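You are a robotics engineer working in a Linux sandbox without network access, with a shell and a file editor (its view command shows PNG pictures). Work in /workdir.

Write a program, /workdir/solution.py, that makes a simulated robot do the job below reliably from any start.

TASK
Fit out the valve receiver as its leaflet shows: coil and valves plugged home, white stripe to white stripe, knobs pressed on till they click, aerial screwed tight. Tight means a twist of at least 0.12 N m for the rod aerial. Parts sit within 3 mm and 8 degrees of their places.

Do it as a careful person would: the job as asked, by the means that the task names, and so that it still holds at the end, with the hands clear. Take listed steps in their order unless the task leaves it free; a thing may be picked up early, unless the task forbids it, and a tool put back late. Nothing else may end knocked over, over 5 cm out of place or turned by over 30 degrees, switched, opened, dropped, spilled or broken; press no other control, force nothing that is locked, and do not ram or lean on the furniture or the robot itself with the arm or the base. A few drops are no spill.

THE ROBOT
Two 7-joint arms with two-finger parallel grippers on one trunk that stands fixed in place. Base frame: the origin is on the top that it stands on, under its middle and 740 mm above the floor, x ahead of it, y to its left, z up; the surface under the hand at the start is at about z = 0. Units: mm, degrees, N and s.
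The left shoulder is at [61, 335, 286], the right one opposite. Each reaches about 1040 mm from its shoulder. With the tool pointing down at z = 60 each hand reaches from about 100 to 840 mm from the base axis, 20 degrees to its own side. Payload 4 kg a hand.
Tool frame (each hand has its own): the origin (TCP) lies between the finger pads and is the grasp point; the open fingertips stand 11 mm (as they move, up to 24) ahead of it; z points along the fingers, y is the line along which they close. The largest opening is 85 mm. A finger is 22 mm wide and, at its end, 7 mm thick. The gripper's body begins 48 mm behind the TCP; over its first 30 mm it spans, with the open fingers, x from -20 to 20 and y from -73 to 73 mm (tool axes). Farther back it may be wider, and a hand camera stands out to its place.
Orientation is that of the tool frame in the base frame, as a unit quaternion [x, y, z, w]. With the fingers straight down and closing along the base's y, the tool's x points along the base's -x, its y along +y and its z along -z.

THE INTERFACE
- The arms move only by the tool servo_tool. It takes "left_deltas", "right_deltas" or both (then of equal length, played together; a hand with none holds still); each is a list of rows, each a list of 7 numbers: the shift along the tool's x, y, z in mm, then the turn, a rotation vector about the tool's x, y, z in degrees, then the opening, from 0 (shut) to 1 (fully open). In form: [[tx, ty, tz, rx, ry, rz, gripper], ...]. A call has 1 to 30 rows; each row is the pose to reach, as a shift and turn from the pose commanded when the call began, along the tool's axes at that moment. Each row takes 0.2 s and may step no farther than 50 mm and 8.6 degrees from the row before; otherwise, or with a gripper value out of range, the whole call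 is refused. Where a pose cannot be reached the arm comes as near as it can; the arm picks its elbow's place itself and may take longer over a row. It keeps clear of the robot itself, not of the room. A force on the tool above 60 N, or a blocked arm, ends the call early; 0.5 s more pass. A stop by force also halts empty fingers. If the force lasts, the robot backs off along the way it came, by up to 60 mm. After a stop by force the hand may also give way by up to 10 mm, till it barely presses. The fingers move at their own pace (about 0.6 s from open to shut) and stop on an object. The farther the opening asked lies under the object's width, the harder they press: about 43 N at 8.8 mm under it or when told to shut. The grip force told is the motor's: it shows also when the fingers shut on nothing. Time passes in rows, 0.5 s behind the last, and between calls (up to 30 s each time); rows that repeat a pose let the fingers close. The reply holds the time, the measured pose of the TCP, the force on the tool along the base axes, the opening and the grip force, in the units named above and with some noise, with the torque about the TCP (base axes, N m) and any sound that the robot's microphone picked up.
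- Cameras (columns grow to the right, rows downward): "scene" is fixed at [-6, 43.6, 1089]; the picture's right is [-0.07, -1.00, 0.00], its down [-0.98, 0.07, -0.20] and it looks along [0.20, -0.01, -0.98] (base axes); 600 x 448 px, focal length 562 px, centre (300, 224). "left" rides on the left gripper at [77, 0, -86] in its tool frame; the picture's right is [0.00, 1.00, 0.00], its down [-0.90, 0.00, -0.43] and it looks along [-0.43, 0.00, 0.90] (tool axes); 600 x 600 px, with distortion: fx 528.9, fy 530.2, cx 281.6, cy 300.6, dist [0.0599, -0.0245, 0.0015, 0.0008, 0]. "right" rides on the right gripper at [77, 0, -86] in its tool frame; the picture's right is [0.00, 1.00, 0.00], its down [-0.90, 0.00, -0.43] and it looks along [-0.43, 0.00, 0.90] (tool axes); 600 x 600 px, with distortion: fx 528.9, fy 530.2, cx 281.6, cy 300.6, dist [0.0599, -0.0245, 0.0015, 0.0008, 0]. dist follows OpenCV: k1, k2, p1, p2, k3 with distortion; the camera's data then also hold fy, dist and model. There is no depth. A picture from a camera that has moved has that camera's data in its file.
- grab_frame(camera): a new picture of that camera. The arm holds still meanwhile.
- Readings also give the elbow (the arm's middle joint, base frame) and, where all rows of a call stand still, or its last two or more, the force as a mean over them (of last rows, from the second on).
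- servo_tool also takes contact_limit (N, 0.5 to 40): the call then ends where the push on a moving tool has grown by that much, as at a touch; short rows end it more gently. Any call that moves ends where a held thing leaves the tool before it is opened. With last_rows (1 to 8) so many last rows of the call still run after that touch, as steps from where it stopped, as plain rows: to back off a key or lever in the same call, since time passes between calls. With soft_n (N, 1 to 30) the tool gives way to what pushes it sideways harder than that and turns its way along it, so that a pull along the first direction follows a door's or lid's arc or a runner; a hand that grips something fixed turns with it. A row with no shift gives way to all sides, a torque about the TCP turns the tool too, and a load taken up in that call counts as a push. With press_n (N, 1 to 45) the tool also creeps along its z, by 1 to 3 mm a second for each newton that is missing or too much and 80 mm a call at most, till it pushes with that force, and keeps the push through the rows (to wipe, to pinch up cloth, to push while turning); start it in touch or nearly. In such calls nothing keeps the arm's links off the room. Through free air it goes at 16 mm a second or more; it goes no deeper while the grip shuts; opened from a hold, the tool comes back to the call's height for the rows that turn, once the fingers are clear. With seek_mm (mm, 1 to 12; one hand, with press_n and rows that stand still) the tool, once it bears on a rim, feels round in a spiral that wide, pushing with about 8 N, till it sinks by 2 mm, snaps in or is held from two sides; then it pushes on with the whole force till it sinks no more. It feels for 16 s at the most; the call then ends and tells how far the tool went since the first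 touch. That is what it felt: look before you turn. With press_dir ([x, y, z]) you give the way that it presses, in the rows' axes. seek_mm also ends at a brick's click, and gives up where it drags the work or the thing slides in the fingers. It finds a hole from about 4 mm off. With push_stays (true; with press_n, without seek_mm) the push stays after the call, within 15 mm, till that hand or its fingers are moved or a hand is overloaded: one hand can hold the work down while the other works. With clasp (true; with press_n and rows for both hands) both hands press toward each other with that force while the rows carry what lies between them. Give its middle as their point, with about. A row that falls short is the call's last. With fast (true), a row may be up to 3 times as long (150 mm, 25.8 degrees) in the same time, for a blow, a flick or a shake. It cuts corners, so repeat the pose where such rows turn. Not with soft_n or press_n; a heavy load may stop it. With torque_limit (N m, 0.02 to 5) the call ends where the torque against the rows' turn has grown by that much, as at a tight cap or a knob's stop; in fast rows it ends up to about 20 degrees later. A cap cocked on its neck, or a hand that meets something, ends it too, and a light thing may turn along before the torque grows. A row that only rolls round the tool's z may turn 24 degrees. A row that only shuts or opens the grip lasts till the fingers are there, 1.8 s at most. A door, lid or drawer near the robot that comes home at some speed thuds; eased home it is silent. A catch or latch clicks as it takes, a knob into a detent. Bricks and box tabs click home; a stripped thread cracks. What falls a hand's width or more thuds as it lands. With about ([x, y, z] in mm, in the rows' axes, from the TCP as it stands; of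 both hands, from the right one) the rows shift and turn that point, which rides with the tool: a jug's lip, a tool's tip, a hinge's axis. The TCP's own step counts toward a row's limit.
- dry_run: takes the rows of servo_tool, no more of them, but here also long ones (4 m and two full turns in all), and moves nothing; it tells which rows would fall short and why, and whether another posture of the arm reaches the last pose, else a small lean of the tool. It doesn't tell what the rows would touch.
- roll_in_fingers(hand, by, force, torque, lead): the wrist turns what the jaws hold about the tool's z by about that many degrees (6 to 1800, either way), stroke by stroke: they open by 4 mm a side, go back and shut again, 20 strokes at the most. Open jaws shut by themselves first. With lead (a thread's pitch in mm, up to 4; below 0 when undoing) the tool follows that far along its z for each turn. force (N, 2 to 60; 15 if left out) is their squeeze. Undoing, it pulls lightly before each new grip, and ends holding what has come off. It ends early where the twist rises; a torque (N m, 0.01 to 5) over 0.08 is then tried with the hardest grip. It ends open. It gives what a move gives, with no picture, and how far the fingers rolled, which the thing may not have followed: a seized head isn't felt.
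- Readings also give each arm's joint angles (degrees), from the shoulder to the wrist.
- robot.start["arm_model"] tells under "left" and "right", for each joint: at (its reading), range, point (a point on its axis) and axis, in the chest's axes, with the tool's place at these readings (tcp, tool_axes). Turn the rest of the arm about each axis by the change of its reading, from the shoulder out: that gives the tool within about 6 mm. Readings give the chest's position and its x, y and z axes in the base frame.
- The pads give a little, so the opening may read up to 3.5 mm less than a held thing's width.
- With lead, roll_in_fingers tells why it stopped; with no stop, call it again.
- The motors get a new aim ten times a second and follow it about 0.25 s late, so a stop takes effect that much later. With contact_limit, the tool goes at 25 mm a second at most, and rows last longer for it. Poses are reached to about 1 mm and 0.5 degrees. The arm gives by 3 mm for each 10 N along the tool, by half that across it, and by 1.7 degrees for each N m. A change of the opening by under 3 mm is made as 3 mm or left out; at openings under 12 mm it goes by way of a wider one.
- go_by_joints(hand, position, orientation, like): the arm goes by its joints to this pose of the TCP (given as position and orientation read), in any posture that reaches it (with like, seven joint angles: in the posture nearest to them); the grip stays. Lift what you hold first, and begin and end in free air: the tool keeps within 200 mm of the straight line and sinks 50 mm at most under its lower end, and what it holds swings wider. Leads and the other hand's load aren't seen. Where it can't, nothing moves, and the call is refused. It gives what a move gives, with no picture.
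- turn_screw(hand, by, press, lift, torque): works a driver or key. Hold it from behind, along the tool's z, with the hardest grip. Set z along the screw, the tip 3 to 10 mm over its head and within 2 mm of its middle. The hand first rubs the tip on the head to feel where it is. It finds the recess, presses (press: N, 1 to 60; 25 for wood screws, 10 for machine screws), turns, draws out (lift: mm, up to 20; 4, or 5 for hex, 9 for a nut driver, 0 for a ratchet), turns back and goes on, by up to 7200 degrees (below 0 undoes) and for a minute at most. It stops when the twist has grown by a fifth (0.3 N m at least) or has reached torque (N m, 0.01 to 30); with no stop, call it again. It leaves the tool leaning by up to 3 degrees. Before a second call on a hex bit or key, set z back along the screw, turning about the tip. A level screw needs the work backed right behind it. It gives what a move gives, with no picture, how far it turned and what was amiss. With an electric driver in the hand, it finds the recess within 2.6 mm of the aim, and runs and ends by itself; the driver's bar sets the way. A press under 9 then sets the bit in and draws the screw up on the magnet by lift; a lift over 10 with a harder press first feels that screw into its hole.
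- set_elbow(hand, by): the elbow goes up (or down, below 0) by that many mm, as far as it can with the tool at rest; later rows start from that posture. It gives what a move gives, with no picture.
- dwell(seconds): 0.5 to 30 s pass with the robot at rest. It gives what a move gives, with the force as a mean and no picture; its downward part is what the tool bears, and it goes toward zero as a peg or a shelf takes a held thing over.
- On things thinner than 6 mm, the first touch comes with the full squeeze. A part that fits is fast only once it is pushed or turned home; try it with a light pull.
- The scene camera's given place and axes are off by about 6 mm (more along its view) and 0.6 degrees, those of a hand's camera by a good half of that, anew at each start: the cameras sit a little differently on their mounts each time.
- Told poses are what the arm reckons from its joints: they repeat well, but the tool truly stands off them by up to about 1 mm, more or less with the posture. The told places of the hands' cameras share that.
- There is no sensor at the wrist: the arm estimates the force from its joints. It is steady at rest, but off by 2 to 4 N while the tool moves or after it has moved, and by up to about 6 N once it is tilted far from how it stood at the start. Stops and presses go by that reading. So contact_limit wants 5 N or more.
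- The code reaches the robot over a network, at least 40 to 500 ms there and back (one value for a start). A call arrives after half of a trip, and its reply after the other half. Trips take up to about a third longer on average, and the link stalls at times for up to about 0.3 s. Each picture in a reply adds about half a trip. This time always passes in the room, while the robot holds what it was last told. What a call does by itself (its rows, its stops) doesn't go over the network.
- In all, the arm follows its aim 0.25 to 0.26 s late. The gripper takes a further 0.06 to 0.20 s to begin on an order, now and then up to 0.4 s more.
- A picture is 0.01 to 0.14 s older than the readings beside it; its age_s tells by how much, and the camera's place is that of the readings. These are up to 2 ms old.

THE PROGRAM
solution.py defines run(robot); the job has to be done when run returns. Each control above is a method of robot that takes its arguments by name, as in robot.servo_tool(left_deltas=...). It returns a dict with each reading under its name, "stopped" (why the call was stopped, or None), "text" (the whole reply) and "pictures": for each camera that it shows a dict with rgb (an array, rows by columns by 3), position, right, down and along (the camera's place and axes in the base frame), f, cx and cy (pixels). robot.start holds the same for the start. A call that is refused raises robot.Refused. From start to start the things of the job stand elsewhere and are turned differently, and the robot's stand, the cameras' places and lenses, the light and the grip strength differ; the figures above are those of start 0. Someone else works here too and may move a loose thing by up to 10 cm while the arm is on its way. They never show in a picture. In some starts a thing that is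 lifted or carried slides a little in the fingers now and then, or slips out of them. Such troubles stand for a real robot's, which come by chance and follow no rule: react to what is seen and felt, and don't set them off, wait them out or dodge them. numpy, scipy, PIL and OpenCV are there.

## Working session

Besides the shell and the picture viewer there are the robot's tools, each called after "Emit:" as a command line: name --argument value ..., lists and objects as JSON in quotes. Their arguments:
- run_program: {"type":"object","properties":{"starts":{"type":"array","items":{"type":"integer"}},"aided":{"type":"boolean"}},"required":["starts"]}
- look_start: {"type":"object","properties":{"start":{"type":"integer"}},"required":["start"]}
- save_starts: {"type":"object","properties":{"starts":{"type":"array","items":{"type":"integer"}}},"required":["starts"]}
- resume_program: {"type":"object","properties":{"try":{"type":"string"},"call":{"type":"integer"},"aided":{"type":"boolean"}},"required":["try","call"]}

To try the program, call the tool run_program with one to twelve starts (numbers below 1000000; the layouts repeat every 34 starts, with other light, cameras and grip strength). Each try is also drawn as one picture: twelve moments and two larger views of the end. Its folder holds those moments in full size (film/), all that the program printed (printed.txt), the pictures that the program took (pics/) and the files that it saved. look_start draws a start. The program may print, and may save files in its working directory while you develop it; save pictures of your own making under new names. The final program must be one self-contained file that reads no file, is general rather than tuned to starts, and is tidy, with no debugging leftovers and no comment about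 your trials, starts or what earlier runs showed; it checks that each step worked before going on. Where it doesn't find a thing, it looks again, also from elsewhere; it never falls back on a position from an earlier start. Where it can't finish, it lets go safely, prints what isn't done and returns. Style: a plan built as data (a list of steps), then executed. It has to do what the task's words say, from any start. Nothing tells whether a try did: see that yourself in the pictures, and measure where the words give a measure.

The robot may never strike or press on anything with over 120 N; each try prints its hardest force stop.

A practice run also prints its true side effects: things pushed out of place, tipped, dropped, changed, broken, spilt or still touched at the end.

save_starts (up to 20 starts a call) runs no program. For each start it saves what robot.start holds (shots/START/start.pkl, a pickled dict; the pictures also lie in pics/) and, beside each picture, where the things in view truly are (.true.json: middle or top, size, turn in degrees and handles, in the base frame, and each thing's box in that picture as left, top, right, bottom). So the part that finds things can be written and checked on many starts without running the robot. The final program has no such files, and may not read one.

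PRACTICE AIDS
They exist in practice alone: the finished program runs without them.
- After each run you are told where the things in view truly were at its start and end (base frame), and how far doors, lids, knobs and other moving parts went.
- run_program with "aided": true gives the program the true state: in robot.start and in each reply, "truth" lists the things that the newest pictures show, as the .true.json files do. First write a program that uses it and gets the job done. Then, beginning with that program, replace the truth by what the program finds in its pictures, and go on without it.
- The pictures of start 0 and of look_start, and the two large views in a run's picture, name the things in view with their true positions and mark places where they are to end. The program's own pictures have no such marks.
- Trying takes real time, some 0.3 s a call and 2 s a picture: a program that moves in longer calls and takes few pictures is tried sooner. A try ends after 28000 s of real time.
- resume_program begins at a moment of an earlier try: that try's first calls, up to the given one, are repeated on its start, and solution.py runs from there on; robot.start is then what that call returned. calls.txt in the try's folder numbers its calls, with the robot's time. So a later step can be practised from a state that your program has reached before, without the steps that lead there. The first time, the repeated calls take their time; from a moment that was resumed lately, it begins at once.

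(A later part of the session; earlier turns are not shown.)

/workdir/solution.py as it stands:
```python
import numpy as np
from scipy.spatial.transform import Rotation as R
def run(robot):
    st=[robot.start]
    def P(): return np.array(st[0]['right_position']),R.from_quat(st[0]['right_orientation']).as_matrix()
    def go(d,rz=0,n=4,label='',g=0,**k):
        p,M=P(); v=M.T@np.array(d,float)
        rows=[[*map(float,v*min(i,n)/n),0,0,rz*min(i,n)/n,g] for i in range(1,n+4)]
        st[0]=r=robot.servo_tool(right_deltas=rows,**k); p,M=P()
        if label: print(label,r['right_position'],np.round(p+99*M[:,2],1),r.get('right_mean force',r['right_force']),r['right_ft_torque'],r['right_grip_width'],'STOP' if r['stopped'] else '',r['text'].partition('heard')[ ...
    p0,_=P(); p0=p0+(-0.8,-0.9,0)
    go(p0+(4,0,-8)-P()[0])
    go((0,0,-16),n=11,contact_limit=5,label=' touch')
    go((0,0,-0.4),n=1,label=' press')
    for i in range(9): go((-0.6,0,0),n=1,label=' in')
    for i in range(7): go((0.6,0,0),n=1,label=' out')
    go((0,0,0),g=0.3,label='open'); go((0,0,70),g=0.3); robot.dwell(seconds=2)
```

```bash
cd /workdir && wc -l dev/s*.py && cat dev/s8_job.py
```

```text
    94 dev/s1_core.py
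   177 dev/s2_shapes.py
   222 dev/s3_things.py
   266 dev/s4_vision.py
   208 dev/s5_scene.py
   312 dev/s6_hand.py
   238 dev/s7_grasp.py
   545 dev/s8_job.py
    13 dev/show.py
  2063 dev/sol.py
  2148 dev/soldev.py
  6286 total


# ---------------------------------------------------------------------------------------------
# The job
# ---------------------------------------------------------------------------------------------

SEARCH_ORDER = [RED, ORANGE_KNOB, COIL, AERIAL, GOLD, CREAM_KNOB, SILVER, CLEAR]  # the plainest first
SURVEY = [("left", 310), ("right", -450), ("right", -200), ("left", 50)]  # which camera looks from which y
OUTLOOKS = [(340, 0), (400, 20), (400, -15)]  # from which x, and how many degrees back towards the robot
LINE_UP = 100.0  # how far above its place a part is brought first
MISSED = 11.0  # a part that stands prouder than this has missed its holes or its shaft
ENTERED = 7.5  # below this it has found them
STANDS = 6.0  # below this it stands by itself
ROLL_TWIST = 0.17  # N m at which the aerial has run down its thread
TEST_TWIST = 0.15  # N m, a quarter more than counts as tight


def glimpse(part, hold, view):
    """The fit of a held part in one view of the hand's own camera."""
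    return fit(part, hold, [view], (2, 2, 2, 2, 2, 0))


class Job:
    def __init__(self, robot):
        self.scene = Scene()
        self.left, self.right = self.hands = [Hand(robot, side, self.scene) for side in ("left", "right")]
        self.left.other, self.right.other = self.right, self.left
        self.failed_grasps, self.overview, self.doubts = [], [], collections.Counter()

    # Looking

    def look_over_table(self, x, lean):
        """Pictures of the whole table from high above."""
        views = []
        for side, y in SURVEY:
            hand = getattr(self, side)
            if abs(y - hand.other.pose[1, 3]) < 330:
                hand.other.park()
            hand.travel(aimed((x, y, 500), turn(y=lean)[:3, :3] @ -UP, (1, 0, 0)))
            if not hand.part:
                hand.set_jaws(FULL_OPENING)
            views.append(hand.past_load(hand.look()))
        return views

    def find_receiver(self):
        for outlook in OUTLOOKS:
            self.overview = self.look_over_table(*outlook)
            if self.scene.find_board(self.overview) and self.scene.find_cabinet(self.overview):
                return
        raise Trouble("the receiver is not to be seen")

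    def calibrate(self, side):
        """Find how a camera sits on its hand, by turning the hand over the cabinet."""
        hand, middle, views = getattr(self, side), np.r_[self.scene.cabinet[:2, 3], CRUISE + 30], []
        hand.other.park()
        for swing in sorted((-110, 0, 110), key=lambda swing: swing * hand.sign):
            hand.travel(pointing_down(middle, hand.arm.outward(middle) + swing))
            views.append(hand.look())
        mount = self.scene.camera_mount(views)
        if mount is None:
            self.find_receiver()
            raise Trouble(f"the {side} camera does not show the cabinet where it should")
        hand.mount = mount
        self.overview = [view.remounted(mount) if view.camera == side else view for view in self.overview]

    def balance_colours(self):
        self.scene.find_board(self.overview)
        for hand in self.hands:
            own = [view for view in self.overview if view.camera == hand.side]
            hand.cast = self.scene.colour_cast(own)
            for view in own:
                view.tones = view.tones - hand.cast

    def find_parts(self):
        missing = [part for part in SEARCH_ORDER if not self.scene.find(part, self.overview)]
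        if missing:
            views = self.look_over_table(*OUTLOOKS[1])
            for part in missing:
                self.scene.find(part, views)

    def find_again(self, part):
        """Look over the table from one outlook after another till the part shows; else follow the best hint."""
        scene, all_views, floors = self.scene, [], (BOARD_TOP, CABINET_TOP + PANEL)
        for outlook, needed in zip(OUTLOOKS, (PART_PLAIN, PART_PLAIN, PART_SEEN)):
            views = self.look_over_table(*outlook)
            all_views += views
            if not scene.confirm_cabinet(views):
                scene.find_cabinet(views)
            for other in SEARCH_ORDER:
                if other in scene.loose and max(scene.in_sight(other, view) for view in views) > 0.6:
                    if not scene.confirm(other, views):
                        del scene.loose[other]
                if other is not part and other not in scene.seated and other not in scene.loose:
                    scene.find(other, views)
            if any(scene.find(part, group, floors, needed) for group in (views, all_views)):
                return
        if not scene.find(part, all_views, floors, -math.inf):
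            raise Trouble(f"the {part.name} is not to be seen")

    def look_twice(self, hand, place, onward=()):
        """Pictures from beside a pose and from the pose itself, so that depth can be told."""
        sides = [pose(80 * unit(way * place[:3, axis] * (1, 1, 0))) @ place for axis in (1, 0) for way in (1, -1)]
        sides = [side for side in sides if clearance(placed(hand.body(), side), hand.surroundings()) > 15
                 and hand.posture([side, place], hand.beyond_own_arm()) is not None]
        views = []
        for side in sides:
            with contextlib.suppress(Trouble):
                hand.travel(side, [place])
                views.append(hand.look())
                break
        hand.travel(place, onward)
        return views + [hand.look()]

    # Getting hold of a part

    def holder(self, part):
        return next((hand for hand in self.hands if hand.part is part), None)

    def fitters(self, part):
        """The hands that reach the part's place."""
        tools = np.array([pointing_down(apply(self.scene.seat(part), (part.crown + rise) * UP))
                          for rise in (15, 25 + LINE_UP)])
        return [hand for hand in self.hands if hand.arm.reaches(tools).all()] or self.hands

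    def choose_grasp(self, part, before=None):
        """A grasp from which the part can go on to its place, or else one to move it into the open with."""
        place, failed = self.scene.loose[part], self.failed_grasps
        pickers = [hand if upright(place) else hand.other for hand in self.fitters(part)]
        choices = [(best_grasp(part, place, pickers, False, failed, before), 0)]
        if choices[0][0] is None or choices[0][0].cost > 40:
            choices.append((best_grasp(part, place, self.hands, True, failed, before), 20))
            choices.append((best_shove(part, place, self.hands, failed, before) if lying(place) else None, 30))
        choices = [(grasp.cost + bother, grasp) for grasp, bother in choices if grasp]
        if not choices:
            failed.clear()
            self.scene.doubt(part)
            raise Trouble(f"there is no room to take hold of the {part.name}")
        return min(choices, key=lambda choice: choice[0])[1]

    def see_closely(self, part, views):
        """Bring what is in sight up to date, and make sure of the part."""
        scene = self.scene
        if scene.gone_from(part, views[-1]):
            del views[:-1]
        scene.refresh(views)
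        if not scene.confirm(part, views) and not scene.find(part, views):
            scene.doubt(part)
            raise Trouble(f"the {part.name} is not where it was")

    def close_in(self, part):
        """Bring a hand to just above the part, looking on the way; returns the grasp."""
        grasp = self.choose_grasp(part)

        def stands(views):
            """Plan the grasp afresh; tells whether the hand can go straight on to it."""
            nonlocal grasp
            self.see_closely(part, views)
            before, grasp = grasp, self.choose_grasp(part, grasp)
            return (grasp.hand is hand and max(apart(before.tool, grasp.tool)) < 30
                    and hand.glides(hand.joints, grasp.stops(), self.scene.solids(), 0.5))

        for _ in range(12):
            hand = grasp.hand
            hand.other.park([grasp.hover(), grasp.tool])
            hand.set_jaws(grasp.opening)
            self.failed_grasps.append(grasp)
            if not all(hand.guard_allows(goal) for goal in grasp.stops()):
                grasp = self.choose_grasp(part)
                continue
            views = self.look_twice(hand, grasp.hover(), [grasp.above(), grasp.tool])
            self.failed_grasps.pop()
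            if stands(views):
                hand.set_jaws(grasp.opening)
                hand.settle(grasp.hover())
                hand.settle(grasp.above())
                if stands(views + [hand.look()]):
                    return grasp
                hand.withdraw(0)
        raise Trouble(f"the {part.name} keeps turning up elsewhere")

    def pick_up(self, part):
        """Lift a loose part, or shove it aside where the fingers have no room yet."""
        scene = self.scene
        if part not in scene.loose:
            self.find_again(part)
        grasp = self.close_in(part)
        hand = grasp.hand
        self.failed_grasps.append(grasp)
        hand.set_jaws(grasp.opening)
        hand.settle(grasp.above())
        if grasp.rolls:
            hand.settle(shift(z=15) @ grasp.tool)
            hand.touch_down(shift(z=-5) @ grasp.tool, 1.5, 5.0)
            hand.press_along(grasp.shove, 8.0)
            scene.loose[part] = pose(grasp.shove / 2) @ scene.loose[part]
        elif hand.touch_down(grasp.tool, force=8) > 3:
            raise Trouble(f"something is in the way of the fingers at the {part.name}")
        elif grasp.shove is not None:
            hand.touch_down(pose(grasp.shove) @ grasp.tool, 3.0, 5.0)
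            hand.slide(pose(-SHOVE_GAP * unit(grasp.shove)) @ hand.aim, 4.0)
            scene.loose[part] = pose((hand.pose - grasp.tool)[:3, 3] * (1, 1, 0)) @ scene.loose[part]
        else:
            try:
                hand.grip(part, scene.loose[part], grasp.width)
            except Trouble:
                scene.doubt(part)
                raise
            del scene.loose[part], scene.letdowns[part][:]
        self.failed_grasps.clear()
        hand.slide(shift(z=25) @ hand.aim, 8)
        hand.withdraw(0)

    def put_down(self, hand):
        part = hand.part
        hand.other.park()
        tool = spot_for(hand)
        hand.travel(hand.raised(tool), [tool])
        hand.settle(shift(z=35) @ tool)
        hand.touch_down(shift(z=-8) @ tool, 2.0, 5.0)
        self.scene.loose[part] = hand.pose @ hand.hold
        hand.release(20)
        hand.withdraw()

    def check_hold(self, hand, views, loose=(0.0, 0.0)):
        """Bring the part's pose in the hand up to date from views taken at the hand's present pose."""
        part, views = hand.part, [hand.carried(view) for view in views]
        pads = shift(z=fingertip(hand.width) - 11)
        best = None
        for slid, swung in [(0, 0), (0, 12), (0, -12), (8, 0), (-8, 0), (0, 25), (0, -25), (16, 0), (-16, 0)]:
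            guess = pads @ turn(y=swung) @ inverse(pads) @ hand.hold @ shift(z=slid)
            found = fit(part, guess, views, (2, 2, 3, 3, 3, 0), loose)
            if best is None or found.support > best.support + 0.03:
                best = found
        if best.support < 0.25:
            raise Trouble(f"the {part.name} does not show in the {hand.side} hand")
        hand.hold = right_way_round(part, best.pose, views)

    def hand_over(self, giver):
        """The other hand takes the part by its crown."""
        taker, part = giver.other, giver.part
        self.check_hold(giver, [giver.look()])
        solids = self.scene.solids() + MAST
        meeting = next((place for place in meetings(giver) if clearance(placed(giver.body(), place), solids) > 10
                        and giver.posture([place], solids) is not None and taking(giver, place)), None)
        if meeting is None:
            return self.put_down(giver)
        taker.park()
        giver.travel(meeting)
        grasp = taking(giver, meeting)
        taker.set_jaws(grasp.opening)
        taker.travel(grasp.tool @ shift(z=part.crown - part.length - 25), [grasp.tool])
        self.check_hold(giver, [giver.look(), taker.look()], (0.7, 0.1))
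        grasp = taking(giver, giver.pose, taker.pose[:3, 0])
        if grasp is None or apart(taker.pose, grasp.tool)[1] > 40:
            raise Trouble(f"the {part.name} has shifted in the {giver.side} hand")
        taker.settle(grasp.tool @ shift(z=part.crown - part.length - 10))
        if taker.touch_down(grasp.tool, force=8) > 3:
            raise Trouble(f"something is in the way of the fingers at the {part.name}")
        taker.grip(part, giver.pose @ giver.hold, grasp.width)
        giver.release(30)
        giver.slide(giver.aim @ shift(z=-50))

    def fetch(self, part):
        """Get the part into a hand that holds it from above and reaches its place; returns that hand."""
        for _ in range(12):
            hand = self.holder(part)
            if hand is None:
                self.pick_up(part)
            elif hand.holds_from_above() and hand in self.fitters(part):
                return hand
            elif not hand.holds_from_above() and hand.held_at() < part.waist + 8 and hand.other in self.fitters(part):
                self.hand_over(hand)
            else:
                self.put_down(hand)
        raise Trouble(f"the {part.name} cannot be taken by its top")

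    def inspect(self, hand):
        """Show the held part to the other camera from all sides, to find its foot and, on a valve, its stripe.

        Returns how the part showed at the outset in the hand's own camera.
        """
        part, viewer, own, views = hand.part, hand.other, None, []
        show = frame(STAGE, (0, hand.sign, 1), (-1, 0, 0))
        shows = [show @ turn(z=spin) @ turn(y=180) @ shift(z=-hand.hold[2, 3]) for spin in (-135, -45, 45, 135)]
        if hand.roll < 0:
            shows.reverse()
        if max(np.linalg.norm(each.pose[:3, 3] - STAGE) for each in self.hands) > 150:
            viewer.park()
            hand.travel(shows[0])
        viewer.set_jaws(FULL_OPENING)
        viewer.travel(frame(apply(show, (0, 0, -5)), (0, hand.sign, -1), -show[:3, 2]) @ shift(z=-62))
        for place in shows:
            hand.travel(place)
            own = own or hand.carried(hand.look())
            views.append(hand.carried(viewer.look()))
        found = best_of(fit(part, hand.hold @ shift(z=slid), views, (2, 2, 20, 3, 3, 0), (1.5, 0.3))
                        for slid in (0, -6, 6, -12))
        if found.support < 0.4:
            self.check_hold(hand, [hand.look(), viewer.look()], (0.7, 0.1))
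            raise Trouble(f"the {part.name} has shifted in the {hand.side} hand")
        if part.kind == "valve":
            azimuth = stripe_azimuth(found.pose, found.views)
            if azimuth is None:
                raise Trouble(f"the stripe of the {part.name} does not show")
            plain, keyed = found, dataclasses.replace(part, keyed=True)
            found = fit(keyed, plain.pose @ turn(z=azimuth + 90), plain.views, (1, 1, 1, 1, 1, 3), (1.0, 0.2),
                        (1.0, 0.6, 0.35))
            if found.support < plain.support - 0.04:
                raise Trouble(f"the pins of the {part.name} do not go with its stripe")
        hand.hold = found.pose
        return glimpse(part, hand.hold, own)

    # Putting a part in its place

    def check_slip(self, hand, view, before):
        """Make sure that the part's foot still shows where it did at its inspection."""
        now = glimpse(hand.part, before.pose, hand.carried(view))
        old, new = (found.views[0].sees(found.pose[None, :3, 3])[0] for found in (before, now))
        moved_by = np.linalg.norm(new - old)
        if (moved_by > 2.3 or now.support < 0.5 * before.support) and self.doubts[hand.part] < 3:
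            self.doubts[hand.part] += 1
            raise Trouble(f"the {hand.part.name} has shifted in the {hand.side} hand")

    def line_up(self, hand):
        """Bring the held part to just above its place; returns the tool's pose with the part at home."""
        part, scene, views = hand.part, self.scene, []
        inspected = None if part.kind == "knob" else self.inspect(hand)
        hand.other.park([pointing_down(apply(scene.seat(part), rise * UP)) for rise in (60, 60 + LINE_UP)])
        yaws = [0] if part.kind == "valve" else range(0, 360, 10)
        tools = [scene.seat(part) @ turn(z=yaw) @ inverse(hand.hold) for yaw in yaws]
        try:
            turned = inverse(scene.seat(part)) @ roomiest(hand, tools, hand.width + 12, part, LINE_UP) @ hand.hold
        except Trouble:
            self.put_down(hand)
            raise

        def tool(rise):
            return scene.seat(part) @ shift(z=rise) @ turned @ inverse(hand.hold)

        hand.travel(tool(LINE_UP), [tool(0)])
        for rise in (LINE_UP, 40):
            hand.settle(tool(rise))
            view, before = hand.look(), scene.cabinet
            if inspected:
                self.check_slip(hand, view, inspected)
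            else:
                self.check_hold(hand, [view])
            if not hand.holds_from_above():
                raise Trouble(f"the {part.name} is the wrong way up in the {hand.side} hand")
            views.append(hand.past_load(view))
            if not scene.confirm_cabinet(views) or apart(before, scene.cabinet)[0] > 8:
                hand.withdraw(0)
                self.find_receiver()
                raise Trouble("the cabinet is not where it was")
        hand.settle(tool(24))
        return tool(0)

    def standing_proud(self, hand, askew=0.0):
        """How high the held part is over its place; a share of how far it is beside the place may count as well."""
        x, y, z = (inverse(self.scene.seat(hand.part)) @ hand.pose @ hand.hold)[:3, 3]
        return z + askew * math.hypot(x, y)

    def bear_down(self, hand, forces, lowest):
        """Push towards a height over the cabinet with one force after another till something snaps, then ease off.

        A cabinet that overhangs the board rocks under the load, and the hand has to go along with it.
        """
        scene, down = self.scene, -self.scene.cabinet[:3, 2]
        for force in forces:
            before = scene.cabinet
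            hand.push(down, force, scene.height(hand.pose) - lowest)
            if hand.snapped:
                break
            scene.confirm_cabinet([hand.past_load(hand.look())])
            if apart(before, scene.cabinet)[0] > SHIFTED:
                along = scene.cabinet @ inverse(before) @ hand.aim
                hand.strain(pose((hand.aim - along)[:3, 3] @ down * down) @ along, 2.0)
        hand.ease_off(down)

    def let_go(self, hand):
        self.scene.seated.append(hand.part)
        hand.release()
        hand.slide(shift(z=30) @ hand.aim, 10)
        hand.withdraw(0)
        self.scene.confirm_cabinet([hand.look()])

    def push_home(self, part):
        """Plug in a valve or press on a knob."""
        hand = self.fetch(part)
        home = self.line_up(hand)
        lowest = self.scene.height(home) - (2.5 if part.kind == "knob" else 7)
        hand.snapped = False
        hand.touch_down(home, 2.0)
        self.bear_down(hand, [14], lowest)
        if not hand.snapped and self.standing_proud(hand) > ENTERED:
            hand.feel_for_hole(-self.scene.cabinet[:3, 2])
        if not hand.snapped and self.standing_proud(hand, askew=0.5) < MISSED:
            self.bear_down(hand, [26, 34, 40], lowest)
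        if not hand.snapped:
            self.check_hold(hand, [hand.look()])
            if self.standing_proud(hand) > STANDS:
                hand.slide(shift(z=30) @ hand.aim, 8)
                raise Trouble(f"the {part.name} does not go into its place")
        self.let_go(hand)
        if not hand.snapped:
            self.press_down(hand, part)

    def press_down(self, hand, part):
        """Press a part that stands in its place home with the shut fingertips."""
        scene = self.scene
        scene.seated.remove(part)
        scene.loose[part] = scene.seat(part) @ shift(z=3)
        tool = upright_over(hand, part, part.length, 0)
        hand.set_jaws(0)
        hand.travel(shift(z=50) @ tool, [tool])
        hand.settle(shift(z=20) @ tool)
        hand.touch_down(shift(z=-3) @ tool, 2.0)
        self.bear_down(hand, [14, 30, 44, 52], scene.height(tool) - 7)
        proud = (inverse(scene.seat(part)) @ hand.pose)[2, 3] - fingertip(0) - part.length
        hand.slide(shift(z=30) @ hand.aim, 10)
        hand.withdraw(0)
        scene.confirm_cabinet([hand.look()])
        if not hand.snapped and abs(proud) > 1.8:
            raise Trouble(f"the {part.name} does not go home")
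        del scene.loose[part]
        scene.seated.append(part)

    def set_on_stud(self, part):
        hand = self.fetch(part)
        hand.touch_down(self.line_up(hand), 1.5, 5.0)
        if not 0.5 < self.standing_proud(hand) < MISSED:
            hand.slide(shift(z=30) @ hand.aim, 8)
            raise Trouble(f"the {part.name} does not sit on its stud")
        self.scene.seated.append(part)
        hand.release(18)
        return hand

    def screw_on(self, part):
        if part in self.scene.seated:
            hand = min(self.fitters(part), key=lambda hand: apart(hand.pose, self.scene.seat(part))[0])
        else:
            hand = self.set_on_stud(part)
        grip = upright_over(hand, part, part.crown, 7)
        hand.withdraw(0)
        hand.other.park()
        hand.set_jaws(25)
        hand.travel(shift(z=60) @ grip, [grip])
        try:
            self.run_down(hand, part, grip)
            self.tighten(hand, part, grip)
        finally:
            hand.set_jaws(25)
        hand.withdraw(0)

    def run_down(self, hand, part, grip):
        """Roll the aerial down its thread, turn by turn, till it stiffens."""
        for turns in range(10):
            hand.settle(shift(z=max(0, 5 - turns)) @ grip, 15)
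            reply = hand.command("roll_in_fingers", hand=hand.side, by=360, force=30, torque=ROLL_TWIST, lead=1.0)
            hand.opening = hand.width
            if apart(hand.pose, grip)[1] > 100:
                hand.slide(hand.aim @ turn(z=math.copysign(90, -hand.roll)))
            if "nothing" in reply["text"]:
                self.scene.seated.remove(part)
                raise Trouble(f"the {part.name} is not on its stud")
            if turns >= 3 and (reply["strokes"] > 5 or "stopped" in reply["text"]):
                return

    def tighten(self, hand, part, grip):
        """Turn the aerial on with the full grip till it keeps holding against the twist, then till the fingers slip."""
        def stroke(**options):
            hand.set_jaws(17)
            hand.settle(grip @ turn(z=-20))
            hand.set_jaws(0)
            if hand.width < 3:
                self.scene.seated.remove(part)
                raise Trouble(f"the {part.name} is not on its stud")
            return hand.slide(grip @ turn(z=20), **options)

        held = 0
        for _ in range(30):
            held = held + 1 if stroke(torque_limit=TEST_TWIST) else 0
            if held == 3:
                stroke()
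                stroke()
                return
        raise Trouble(f"the {part.name} does not hold against {TEST_TWIST} N m")

    def clear_hands(self):
        for hand in self.hands:
            hand.withdraw()
        for hand in self.hands:
            hand.park()

    def recover(self, afresh):
        """Take the hands out of harm's way; to begin afresh, they put down what they hold."""
        for hand in sorted(self.hands, key=lambda hand: hand.part is not None):
            hand.withdraw(0 if hand.part else 60)
        for hand in self.hands if afresh else ():
            if hand.part:
                self.put_down(hand)
            hand.park()


PLAN = [
    ("find the receiver", Job.find_receiver),
    ("calibrate the left camera", Job.calibrate, "left"),
    ("calibrate the right camera", Job.calibrate, "right"),
    ("balance their colours", Job.balance_colours),
    ("find the parts", Job.find_parts),
    ("plug in the green coil", Job.push_home, COIL),
    ("plug in the red valve", Job.push_home, RED),
    ("plug in the gold valve", Job.push_home, GOLD),
    ("plug in the silver valve", Job.push_home, SILVER),
    ("plug in the clear valve", Job.push_home, CLEAR),
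    ("press on the cream knob", Job.push_home, CREAM_KNOB),
    ("press on the orange knob", Job.push_home, ORANGE_KNOB),
    ("screw on the aerial", Job.screw_on, AERIAL),
    ("take the hands clear", Job.clear_hands),
]
TRIES = 12


def attempt(job, action, *arguments):
    """Try a step till it has worked; returns whether it has."""
    for tries in range(1, TRIES + 1):
        try:
            action(job, *arguments)
            return True
        except Trouble as trouble:
            print(f"Trouble: {trouble}.")
            with contextlib.suppress(Trouble):
                job.recover(afresh=tries % 4 == 0)
    return False


def run(robot):
    job = Job(robot)
    for done, (_, action, *arguments) in enumerate(PLAN):
        if not attempt(job, action, *arguments):
            with contextlib.suppress(Trouble):
                job.clear_hands()
            print("Not done: " + "; ".join(name for name, *_ in PLAN[done:]) + ".")
            return
    print("The receiver is fitted out.")
```

```bash
cd /workdir && cat dev/s6_hand.py && cat dev/mk.py && cat tmp/ed.py && cat dev/exp.py
```

```text
# ---------------------------------------------------------------------------------------------
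# Moving a hand
# ---------------------------------------------------------------------------------------------

CRUISE = 220.0  # above everything that stands on the table
SWIVELS = (0, 25, -25, 50, -50, 75, -75)
BERTH = 20.0  # what the robot's own guard keeps between the arms
GIVE = 0.3  # mm by which the arm gives for each newton


def aimed(eye, along, up):
    """The tool's pose at which its camera stands at the eye and looks along a direction."""
    return frame(eye, along, np.cross(along, up)) @ inverse(CAMERA)


class Hand:
    """One arm with its gripper, its camera and what it holds."""

    def __init__(self, robot, side, scene):
        self.robot, self.side, self.scene = robot, side, scene
        self.arm = Arm(robot.start["arm_model"][side], np.array(robot.start["chest position"]))
        self.sign = 1 if side == "left" else -1
        self.other, self.opening, self.snapped = None, FULL_OPENING, False
        self.mount, self.cast = np.eye(4), np.zeros(3, np.float32)  # how its camera is off in place and in colour
        self.part, self.hold = None, None  # what it holds, and that thing's pose in the tool's frame
        self.read(robot.start)
        self.aim = self.pose  # the pose last commanded

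    def read(self, reply):
        self.pose = pose(reply[f"{self.side}_position"],
                         Rotation.from_quat(reply[f"{self.side}_orientation"]).as_matrix())
        self.joints, self.force = np.array(reply[f"{self.side}_joint angles"]), np.array(reply[f"{self.side}_force"])
        self.width, self.roll = reply[f"{self.side}_grip_width"], self.arm.roll_sense * self.joints[6]

    def command(self, name, **arguments):
        """Give the robot an order, and notice what is heard and what has left the fingers."""
        try:
            reply = getattr(self.robot, name)(**arguments)
        except self.robot.Refused as refusal:
            raise Refusal(f"the {self.side} arm refused a move: {refusal}") from refusal
        self.read(reply)
        self.other.read(reply)
        self.aim = self.pose
        self.snapped |= any(sound in reply["text"].partition("heard:")[2] for sound in ("snap", "click"))
        if "leant on" in reply["text"]:
            print(f"The {self.side} arm has touched something.")
        for hand in (self, self.other):
            if hand.part and hand.width < 0.5 * hand.part.width(hand.part.crown, hand.part.crown + 30):
                part, hand.part = hand.part, None
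                raise Trouble(f"the {part.name} slipped out of the {hand.side} hand")
        return reply

    def look(self):
        """A new view, blind where the fingers and the other arm are."""
        picture, other = self.robot.grab_frame(camera=self.side)["pictures"][self.side], self.other
        solids = (moved(finger_solids(self.width), self.pose) + other.arm.links(other.joints)
                  + moved(finger_solids(other.width) + PALM, other.pose))
        return View(self.side, picture, self.mount, self.cast).behind(solids)

    def past_load(self, view):
        """The view with the held part hiding what lies behind it."""
        return view.behind(moved(self.part.solids, self.pose @ self.hold) if self.part else [])

    def carried(self, view):
        """The view as it stands to the tool."""
        return view.at(inverse(self.pose) @ view.pose)

    # Its shape among the other things

    def solids(self):
        """What the other hand has to keep clear of."""
        load = moved(self.part.solids, self.hold) if self.part else []
        return (self.arm.base() + self.arm.links(self.joints, BERTH)
                + moved(finger_solids(self.width) + PALM + load, self.pose))

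    def body(self):
        """The balls that move with the tool, in its frame."""
        rows = hand_balls(round(self.width))
        return np.vstack([rows, placed(self.part.balls, self.hold)]) if self.part else rows

    def beyond_own_arm(self):
        return self.scene.solids() + MAST + self.other.solids()

    def surroundings(self):
        return self.beyond_own_arm() + self.arm.base()

    def links_gap(self, joints, solids):
        """The room around the links; the elbow needs more where the wrist nears its stop, for it then strays."""
        elbow = np.r_[self.arm.forward(joints)[1][3], 70 + 40 * (abs(joints[6]) > 158)]
        return clearance(np.vstack([balls(self.arm.links(joints)), elbow]), solids, 10)

    def glides(self, joints, goals, solids, spare):
        """Whether the arm can go on from these joint angles through the goals in straight lines."""
        for goal in goals:
            joints = self.arm.follow(goal, joints)
            if not self.arm.allows(joints, spare) or self.links_gap(joints, solids) < 2 * spare:
                return False
        return True

    def posture(self, goals, solids):
        """Joint angles for the first of the goals from which the arm can go on through the others, or None."""
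        for swivel in SWIVELS:
            joints = self.arm.posture(goals[0], swivel)
            if joints is not None and self.glides(joints, goals, solids, 2.5):
                return joints
        return None

    def can_pass(self, goals):
        """Whether the arm can go through the goals while the other one waits somewhere."""
        other, fixed = self.other, self.scene.solids() + MAST + self.other.arm.base()
        return self.posture(goals, fixed) is not None and any(
            self.posture(goals, fixed + other.solids_at(rest, BERTH)) is not None for rest in other.rests())

    def raised(self, place, height=CRUISE):
        """The pose straight above, at which the hand and its load are no lower than the height."""
        rows = placed(self.body(), place)
        return shift(z=max(0.0, height - (rows[:, 2] - rows[:, 3]).min())) @ place

    def rests(self):
        """Poses in which the hand can wait beside the board, the usual one first."""
        board, side = (shift(340), 330) if self.scene.board is None else (self.scene.board, 420)
        places = apply(board, [(x, side * self.sign, z) for x, z in ((-10, 330), (170, 330), (170, 450), (-130, 450))])
        return [pointing_down(place, self.arm.outward(place)) for place in places]

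    def solids_at(self, place, berth=BERTH / 2):
        """The hand and the arm's links as they would be at a pose."""
        joints = self.arm.posture(place)
        links = [] if joints is None else self.arm.links(joints, berth)
        return links + moved(finger_solids(FULL_OPENING) + PALM, place)

    # Long ways, by the joints

    def free_between(self, start, end):
        """Whether the arm can go evenly by its joints from one posture to another."""
        steps = np.linspace(start, end, 3 + int(np.abs(end - start)[:6].max() / 2 + abs(end[6] - start[6]) / 10))
        tools = [self.arm.forward(joints)[0] for joints in steps]
        gaps, solids = clearance(placed(self.body(), tools), self.surroundings(), 20), self.beyond_own_arm()
        least = min(5, self.links_gap(start, solids) - 2)
        return (gaps.min() > min(gaps[0], gaps[-1], 20) - 2
                and all(self.links_gap(joints, solids) > least for joints in steps[3::4]))

    def route(self, stops, onward):
        """Postures for the stops if the way through them is free, else None."""
        postures, solids = [self.joints], self.beyond_own_arm()
        for stop in stops:
            joints = self.posture([stop, *onward] if stop is stops[-1] else [stop], solids)
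            if joints is None or not self.free_between(postures[-1], joints):
                return None
            postures.append(joints)
        return postures[1:]

    def guard_allows(self, goal):
        """Ask the robot whether some posture of the arm reaches the pose."""
        row = [*map(float, six_of(inverse(self.aim) @ goal)), self.opening / FULL_OPENING]
        return "no clear posture" not in self.robot.dry_run(**{f"{self.side}_deltas": [row]})["text"]

    def swing(self, goal, joints):
        """Go by the joints to a pose, a wide turn in two halves."""
        change = np.abs(joints - self.joints).max()
        if change > 170:
            halfway = (joints + self.joints) / 2
            self.swing(self.arm.forward(halfway)[0], halfway)
        if change > 1.5:
            self.command("go_by_joints", hand=self.side, position=goal[:3, 3].tolist(), like=joints.tolist(),
                         orientation=Rotation.from_matrix(goal[:3, :3]).as_quat().tolist())
            self.keep_aim(goal)

    def ways(self, goal):
        """Lists of stops on the way to a pose, the shortest first."""
        yield []
        tops = [(self.raised(self.pose, height), self.raised(goal, height)) for height in (CRUISE, CRUISE + 60)]
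        for here, there in tops:
            yield from ([there], [here], [here, there])
        places = [(400, 100 * self.sign, 360), (330, -50 * self.sign, 420)]
        for via in [pointing_down(place, self.arm.outward(place)) for place in places] + self.rests():
            for here, there in tops:
                yield from ([via], [here, via], [via, there], [here, via, there])

    def travel(self, goal, onward=()):
        """Go through free air to a pose from which the onward ones can be reached, over the top if need be."""
        for way in self.ways(goal) if self.posture([goal, *onward], self.beyond_own_arm()) is not None else ():
            postures = self.route(way + [goal], onward)
            if postures is not None:
                with contextlib.suppress(Refusal):
                    for stop, joints in zip(way + [goal], postures):
                        self.swing(stop, joints)
                    return self.settle(goal)
                if not self.guard_allows(goal):
                    break
        raise Trouble(f"the {self.side} arm finds no free way")

    def park(self, goals=()):
        """Wait at the side, leaving room for the other hand to go to its goals."""
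        rests = self.rests()
        if goals:
            needed = balls([solid for goal in goals for solid in self.other.solids_at(goal)])
            rests.sort(key=lambda rest: -clearance(needed, self.solids_at(rest), 40.0))
        if apart(self.pose, rests[0])[0] > 20:
            self.travel(rests[0])

    # Short ways, in straight lines

    def keep_aim(self, aim):
        if max(apart(self.pose, aim)) < 1.4:
            self.aim = aim

    def rows(self, rows, **options):
        """Play rows of shifts and turns; returns whether they were stopped."""
        rows = [[*map(float, row), self.opening / FULL_OPENING] for row in rows]
        return bool(self.command("servo_tool", **{f"{self.side}_deltas": rows}, **options)["stopped"])

    def slide(self, goal, step=35.0, **options):
        """Go straight towards a pose, by so many mm in each row; returns whether the hand was stopped."""
        start, way = self.aim, inverse(self.aim) @ goal
        distance, angle = apart(start, goal)
        count = min(29, max(1, math.ceil(distance / step), math.ceil(angle / 6)))
        shares = np.r_[np.arange(1, count + 1) / count, 1]
        stopped = self.rows(shares[:, None] * six_of(way), **options)
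        gone = (inverse(start) @ self.pose)[:3, 3] @ way[:3, 3] / max(distance, 1) ** 2
        self.keep_aim(between(start, goal, gone) if stopped else goal)
        return stopped

    def settle(self, goal, step=35.0):
        """Go straight to a pose and make sure of being there."""
        for _ in range(3):
            if max(apart(self.aim, goal)) < 0.05 or self.slide(goal, step):
                break
        if max(apart(self.pose, goal)) > 2.5:
            raise Trouble(f"the {self.side} hand did not get where it should")

    def touch_down(self, goal, step=5.0, force=6.0):
        """Go straight towards a pose till the same touch is felt twice; returns how far short of it the hand is."""
        for tries in range(5):
            before = self.pose
            if not self.slide(goal, step, contact_limit=force) or (tries and apart(before, self.pose)[0] < 2):
                break
        return apart(self.pose, goal)[0]

    def strain(self, goal, step):
        """Aim at a pose that the hand may be kept from reaching; returns whether it was stopped."""
        stopped = self.slide(goal, step)
        if not stopped:
            self.aim = goal
        return stopped

    def push(self, direction, force, reach):
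        """Push ever harder till something snaps, the force is met or the reach is used up.

        The arm bends aside under the load, so the aim yields to what is felt across the push.
        """
        start = self.pose
        for _ in range(14):
            missing, across = force + self.force @ direction, self.force - (self.force @ direction) * direction
            left = reach - (self.pose - start)[:3, 3] @ direction
            if self.snapped or missing < 2.5 or left < 0:
                return
            step = min(4.0, GIVE * missing, left + 1) * direction + GIVE / 2 * across * (np.linalg.norm(across) > 3.5)
            if self.strain(pose(step) @ self.aim, 1.5):
                return

    def ease_off(self, direction):
        lead = (self.aim - self.pose)[:3, 3] @ direction
        if lead > 1:
            self.strain(pose((1 - lead) * direction) @ self.aim, 4.0)

    def press_along(self, move, force):
        """From a touch below the fingertips, press on with a force and move sideways."""
        self.strain(shift(z=-GIVE * force) @ self.aim, 1.0)
        self.slide(pose(move) @ self.aim, 2.0)

    def feel_for_hole(self, direction):
        self.rows(np.zeros((6, 6)), press_n=14, seek_mm=4, press_dir=(direction @ self.pose[:3, :3]).tolist())

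    def withdraw(self, back=60.0):
        """Back out along the fingers if there is little room, and rise above the things on the table."""
        if back and clearance(placed(self.body(), self.pose), self.surroundings()) < 25:
            self.slide(self.aim @ shift(z=-back))
        if apart(self.aim, self.raised(self.aim))[0] > 1:
            self.slide(self.raised(self.aim))

    # The fingers

    def set_jaws(self, opening):
        opening, aim = min(opening, FULL_OPENING), self.aim
        if opening != self.opening:
            self.opening = opening
            self.rows(np.zeros((1, 6)))
            self.aim = aim

    def grip(self, part, place, width):
        """Shut the fingers on a part that should be so wide between them."""
        self.set_jaws(0)
        if not max(3, width - 6) < self.width < width + 4:
            self.set_jaws(width + 14)
            raise Trouble(f"the {self.side} hand did not get hold of the {part.name}")
        self.part, self.hold = part, inverse(self.pose) @ place
        height, centred = self.held_at(), (1, 0, 1)
        self.hold = frame(apply(self.hold, height * UP) * centred, self.hold[:3, 2] * centred,
                          self.hold[:3, 0]) @ shift(z=-height)

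    def held_at(self):
        """The height on the held part that is nearest to the pads."""
        return apply(inverse(self.hold), (0, 0, fingertip(self.width) - 11))[2]

    def holds_from_above(self):
        return self.hold[2, 2] < -0.8

    def release(self, spare=12.0):
        self.part = None
        self.set_jaws(self.width + spare)
import glob,sys
src=''.join(open(f).read() for f in sorted(glob.glob('/workdir/dev/s[0-9]_*.py')))
open('/workdir/dev/sol.py','w').write(src)
mode=sys.argv[1] if len(sys.argv)>1 else ''
wrap=open('/workdir/dev/wrap.py').read()
if len(sys.argv)>2: wrap=wrap.replace('#EXP\n',open('/workdir/dev/exp.py').read()+open(sys.argv[2]).read())
dev=src+wrap
open('/workdir/dev/soldev.py','w').write(dev)
if mode=='dev': open('/workdir/solution.py','w').write(dev)
if mode=='final': open('/workdir/solution.py','w').write(src)
import glob
def sub(old, new, count=1):
    hits = [f for f in sorted(glob.glob('/workdir/dev/s[0-9]_*.py')) + ['/workdir/dev/wrap.py'] if old in open(f).read()]
    assert len(hits) == 1, (hits, old[:80])
    s = open(hits[0]).read(); assert s.count(old) == count, (s.count(old), old[:80])
    open(hits[0], 'w').write(s.replace(old, new))
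def func(name, new, indent='    '):
    """replace a whole def"""
    import re
    pat = re.compile(rf'^{indent}def {name}\(.*?(?=^\n*{indent}(?:def |@|# )|^\n*[^\s]|\Z)', re.S | re.M)
    hits = [f for f in sorted(glob.glob('/workdir/dev/s[0-9]_*.py')) if pat.search(open(f).read())]
    assert len(hits) == 1, (hits, name)
    s = open(hits[0]).read(); assert len(pat.findall(s)) == 1, name
    m = pat.search(s); open(hits[0], 'w').write(s[:m.start()] + (new.strip('\n') + '\n' if new else '') + s[m.end():])
import os as _os, re as _re
_m = _re.search(r'start(\d+)', _os.getcwd()); _S = int(_m[1]) if _m else globals().get('_FORCE_S', -1)
def x_creep(job, part):
    hand = job.fetch(part)
    for _ in range(2):
        job.inspect(hand); hand.other.park(); hand.park()
def x_flip(job, part):
    global right_way_round
    hand = job.fetch(part); keep = right_way_round
    right_way_round = lambda part, place, views: place
    try:
        hand.hold = part.turned_over(hand.hold); job.hand_over(hand); hand.withdraw(0); job.put_down(hand.other)
    finally: right_way_round = keep
    del job.scene.loose[part]
def x_drop(job, part, where=None):
    while job.holder(part) is None: job.pick_up(part)
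    hand = job.holder(part)
    if where is not None:
        hand.other.park(); p = where(job.scene); hand.travel(hand.raised(pose(np.r_[p[:2], 100] - apply(hand.pose, (0, 0, 0)) * (1, 1, 1)) @ hand.pose, p[2]))
    hand.release(30); hand.withdraw(0); job.left.robot.dwell(seconds=2)
def _plan(*steps): PLAN[3:] = [('x', *s) for s in steps]
P = Job.push_home
```

```bash
cd /workdir && ls -t dev tmp | head -40; ls runs | tail -20; cat dev/wrap.py; diff solution.py dev/soldev.py | head -100
```

```text
tmp:
e74.py
cal
t68.py
e73.py
o1
t67.py
dev_bak8
o2
t66.py
a.png
t65.py
pics.py
t64.py
t61_0.pkl
t61_1.pkl
t61.py
t63.py
ovl.py
e72.py
ov2
t50.py
e71.py
t62.py
e70.py
dev_bak7
c41.pkl
t60.py
t53.py
o2.txt
o1.txt
cols.py
t52.py
t51.py
ov
t49.py
S
e61.py
t48.py
t47.py
033_start44
033_start47
033_start51
033_start54
033_start63
033_start64
034_start72
034_start73
034_start77
034_start79
034_start80
034_start82
034_start83
034_start84
034_start86
034_start87
034_start89
034_start90
035_start72
036_start72


# ======================= DEV ONLY =======================
import pickle as _pk, time as _time, traceback as _tb, builtins as _bi
np.set_printoptions(suppress=True, precision=1, linewidth=200)
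_LOG = []; _T = [0.0]; _DEPTH = [0]; _STOP_AFTER = globals().get('_STOP_AFTER')
def log(*a): _LOG.append(f"{_T[0]:6.1f} " + '  ' * _DEPTH[0] + ' '.join(str(x) for x in a))
def _six(T): return np.r_[T[:3, 3], rotation_vector(T)]
class _Rec:
    def __init__(s, robot):
        s.r = robot; s.start = robot.start; s.Refused = robot.Refused; s.calls = []; s.truth = {}
    def __getattr__(s, name):
        def call(**k):
            try: r = getattr(s.r, name)(**k)
            except s.Refused as e:
                s.calls.append((name, k, str(e))); log('REFUSED', name, e); raise
            _T[0] = r.get('t', _T[0])
            q = dict(r); q['pictures'] = {c: {a: b for a, b in p.items() if a != 'rgb'} for c, p in r.get('pictures', {}).items()}
            s.calls.append((name, k, q))
            if name == 'dry_run': log(f'#{len(s.calls)} dry', r['text'][-90:])
            elif name != 'grab_frame':
                h = k.get('hand') or ('left' if 'left_deltas' in k else 'right')
                extra = [l[:110] for l in r['text'].split('\n') if not l.startswith(('left', 'right', 'chest', 't:'))]
                opts = {a: b for a, b in k.items() if a in ('contact_limit', 'press_n', 'seek_mm', 'by', 'torque_limit')}
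                log(f'#{len(s.calls)}', name[:5], h[0], np.array(r[h + '_position']), 'J', np.round(r[h + '_joint angles']).astype(int), 'F', np.array(r[h + '_force']), 'w', r[h + '_grip_width'], r[h + '_gripper_force'], 'tz', r[h + '_ft_torque'][2], opts or '', *extra)
            else: log(f'#{len(s.calls)} pic', k['camera'])
            return r
        return call
def _trace(cls, name, after=None):
    f = getattr(cls, name)
    def g(*a, **k):
        lab = ' '.join(getattr(x, 'name', None) or getattr(x, 'side', '') for x in a if isinstance(x, (Part, Hand)))
        if after is None: log('>', name, lab); _DEPTH[0] += 1
        try: r = f(*a, **k)
        except Trouble as e:
            if not getattr(e, 'seen', 0): e.seen = 1; log('TROUBLE', e)
            raise
        finally:
            if after is None: _DEPTH[0] -= 1
        if after: log(name, lab, after(r, *a))
        return r
    g.__name__ = name; setattr(cls, name, g)
_fit0 = fit
FITS = []
def fit(shape, start, views, *a, **k):
    r = _fit0(shape, start, views, *a, **k); _fit0.last = r; FITS.append((shape, start, r, len(_LOG))); del FITS[:-1]; return r
def _sc(part, S, V): return f"{judge(part, S.loose[part], S.clear_of_others(part, V))[0]:.2f} {S.loose[part][:3, 3]} {np.round(S.loose[part][:3, 2] * 100).astype(int)}" if part in S.loose else '-'
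for _n in 'find_receiver calibrate find_parts find_again close_in pick_up put_down hand_over inspect line_up push_home plug_in press_on screw_on clear_hands recover set_on_stud run_down tighten check_seats press_down look_twice'.split():
    if hasattr(Job, _n): _trace(Job, _n)
_trace(Scene, 'find', lambda r, S, p, V, *a: f'{r} ' + _sc(p, S, V))
_trace(Scene, 'confirm', lambda r, S, p, V: f'{r} ' + _sc(p, S, V))
_trace(Scene, 'colour_cast', lambda r, S, V: f'{r[0]:.3f} {r[1]:.3f}')
_trace(Scene, 'find_cabinet', lambda r, S, V: f'{r} {_six(S.cabinet) if r else 0}')
_trace(Scene, 'confirm_cabinet', lambda r, S, V: f'{_fit0.last.support:.2f} {_six(S.cabinet)}')
_trace(Job, 'choose_grasp', lambda g, J, p, *a: f'{g.hand.side} cost {g.cost:.0f} {"" if g.shove is None else (g.shove, g.rolls)} w {g.width:.0f}/{g.opening:.0f} at {g.tool[:3, 3]} lean {angle_between(g.tool[:3, 2], -UP):.0f} on part {(inverse(J.scene.loose[p]) @ g.tool)[:3, 3]}')
_trace(Job, 'check_hold', lambda r, J, h, *a: f'{h.hold[:3, 3]} {np.round(h.hold[:3, 2] * 100, 1)}')
_trace(Job, 'standing_proud', lambda r, J, h, *a: _six(inverse(J.scene.seat(h.part)) @ h.pose @ h.hold))
def _slip(r, J, h, view, before):
    now = _fit0.last; old, new = (f.views[0].sees(f.pose[None, :3, 3])[0] for f in (before, now))
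    return f'{np.linalg.norm(new - old):.1f} {now.support:.2f} {before.support:.2f}'
_trace(Job, 'check_slip', _slip)
_trace(Hand, 'ease_off', lambda r, h, d: f'fingertip height {(inverse(h.scene.cabinet) @ h.pose)[2, 3] - fingertip(h.width):.1f}')
_trace(Job, 'inspect', lambda r, J, h: f'{h.hold[:3, 3]} {np.round(h.hold[:3, 2] * 100, 1)}')
_sa0 = stripe_azimuth
def stripe_azimuth(*a):
    r = _sa0(*a); log('stripe', r); return r
PLAN[:] = [(n, getattr(Job, a.__name__), *r) for n, a, *r in PLAN]
if _STOP_AFTER: del PLAN[_STOP_AFTER:]
#EXP
_run0 = run; _init0 = Job.__init__; JOB = []
def _init(s, r): _init0(s, r); JOB.append(s)
Job.__init__ = _init
def print(*a):
    log('PRINT', *a); _bi.print(f'[{_T[0]:.0f}]', *a)
def run(robot, save=True):
    rec = _Rec(robot); t0 = _time.process_time()
    try: _run0(rec)
    except Exception: print(_tb.format_exc()[-900:])
    finally:
        if save:
            open('log.txt', 'w').write('\n'.join(_LOG))
            st = dict(robot.start); st['pictures'] = {}
            S = JOB[0].scene
            _pk.dump(dict(start=st, calls=rec.calls, scene=(S.board, S.leaflet, S.cabinet, {p.name: T for p, T in S.loose.items()}), mounts=[h.mount for h in JOB[0].hands]), open('rec.pkl', 'wb'))
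        _bi.print(f'cpu {_time.process_time() - t0:.0f} t {_T[0]:.0f}')
0a1,10
> import collections
> import contextlib
> import copy
> import dataclasses
> import functools
> import itertools
> import math
> from dataclasses import dataclass
> 
> import cv2
2c12,2054
< from scipy.spatial.transform import Rotation as R
---
> from scipy.optimize import least_squares
> from scipy.spatial.transform import Rotation
> 
> 
> # ---------------------------------------------------------------------------------------------
> # Poses (4 x 4 matrices, mm and degrees)
> # ---------------------------------------------------------------------------------------------
> 
> UP = np.array([0.0, 0.0, 1.0])
> 
> 
> def unit(v):
>     v = np.asarray(v, float)
>     return v / np.maximum(np.linalg.norm(v, axis=-1, keepdims=True), 1e-9)
> 
> 
> def pose(place=(0, 0, 0), rotation=np.eye(3)):
>     result = np.eye(4)
>     result[:3, :3], result[:3, 3] = rotation, place
>     return result
> 
> 
> def frame(place, z, x):
>     """The pose at a place with the given z axis, its x axis as near to x as can be."""
>     z = unit(z)
>     x = unit(np.asarray(x, float) - z * np.dot(x, z))
>     return pose(place, np.column_stack([x, np.cross(z, x), z]))
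> 
> 
> def shift(x=0.0, y=0.0, z=0.0):
>     return pose((x, y, z))
> 
> 
> def turn(x=0.0, y=0.0, z=0.0):
>     return pose(rotation=cv2.Rodrigues(np.radians([float(x), float(y), float(z)]))[0])
> 
> 
> def nudge(six):
>     return shift(*six[:3]) @ turn(*six[3:6])
> 
> 
> def inverse(t):
>     return pose(-t[:3, :3].T @ t[:3, 3], t[:3, :3].T)
> 
> 
> def apply(t, points):
>     return np.asarray(points, float) @ t[:3, :3].T + t[:3, 3]
> 
> 
> def rotation_vector(t):
>     return np.degrees(cv2.Rodrigues(np.ascontiguousarray(t[:3, :3]))[0].ravel())
> 
> 
> def six_of(t):
>     """The shift and the turn that make up a pose."""
>     return np.r_[t[:3, 3], rotation_vector(t)]
> 
> 
> def apart(a, b):
>     """Distance and angle between two poses."""
>     step = inverse(a) @ b
>     return np.linalg.norm(step[:3, 3]), np.linalg.norm(rotation_vector(step))
> 
> 
> def angle_between(a, b):
>     return math.degrees(math.acos(np.clip(np.dot(unit(a), unit(b)), -1, 1)))
> 
> 
> def heading(degrees):
>     return np.array([math.cos(math.radians(degrees)), math.sin(math.radians(degrees)), 0.0])
> 
> 
> def wrap(degrees):
>     return (degrees + 180.0) % 360.0 - 180.0
> 
> 
> def pointing_down(place, yaw=0.0):
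>     return frame(place, -UP, heading(yaw))
> 
> 
> def between(a, b, share):
>     """The pose at a share of the straight way from a to b."""
>     return a @ nudge(share * six_of(inverse(a) @ b))
> 
> 
> # ---------------------------------------------------------------------------------------------
```

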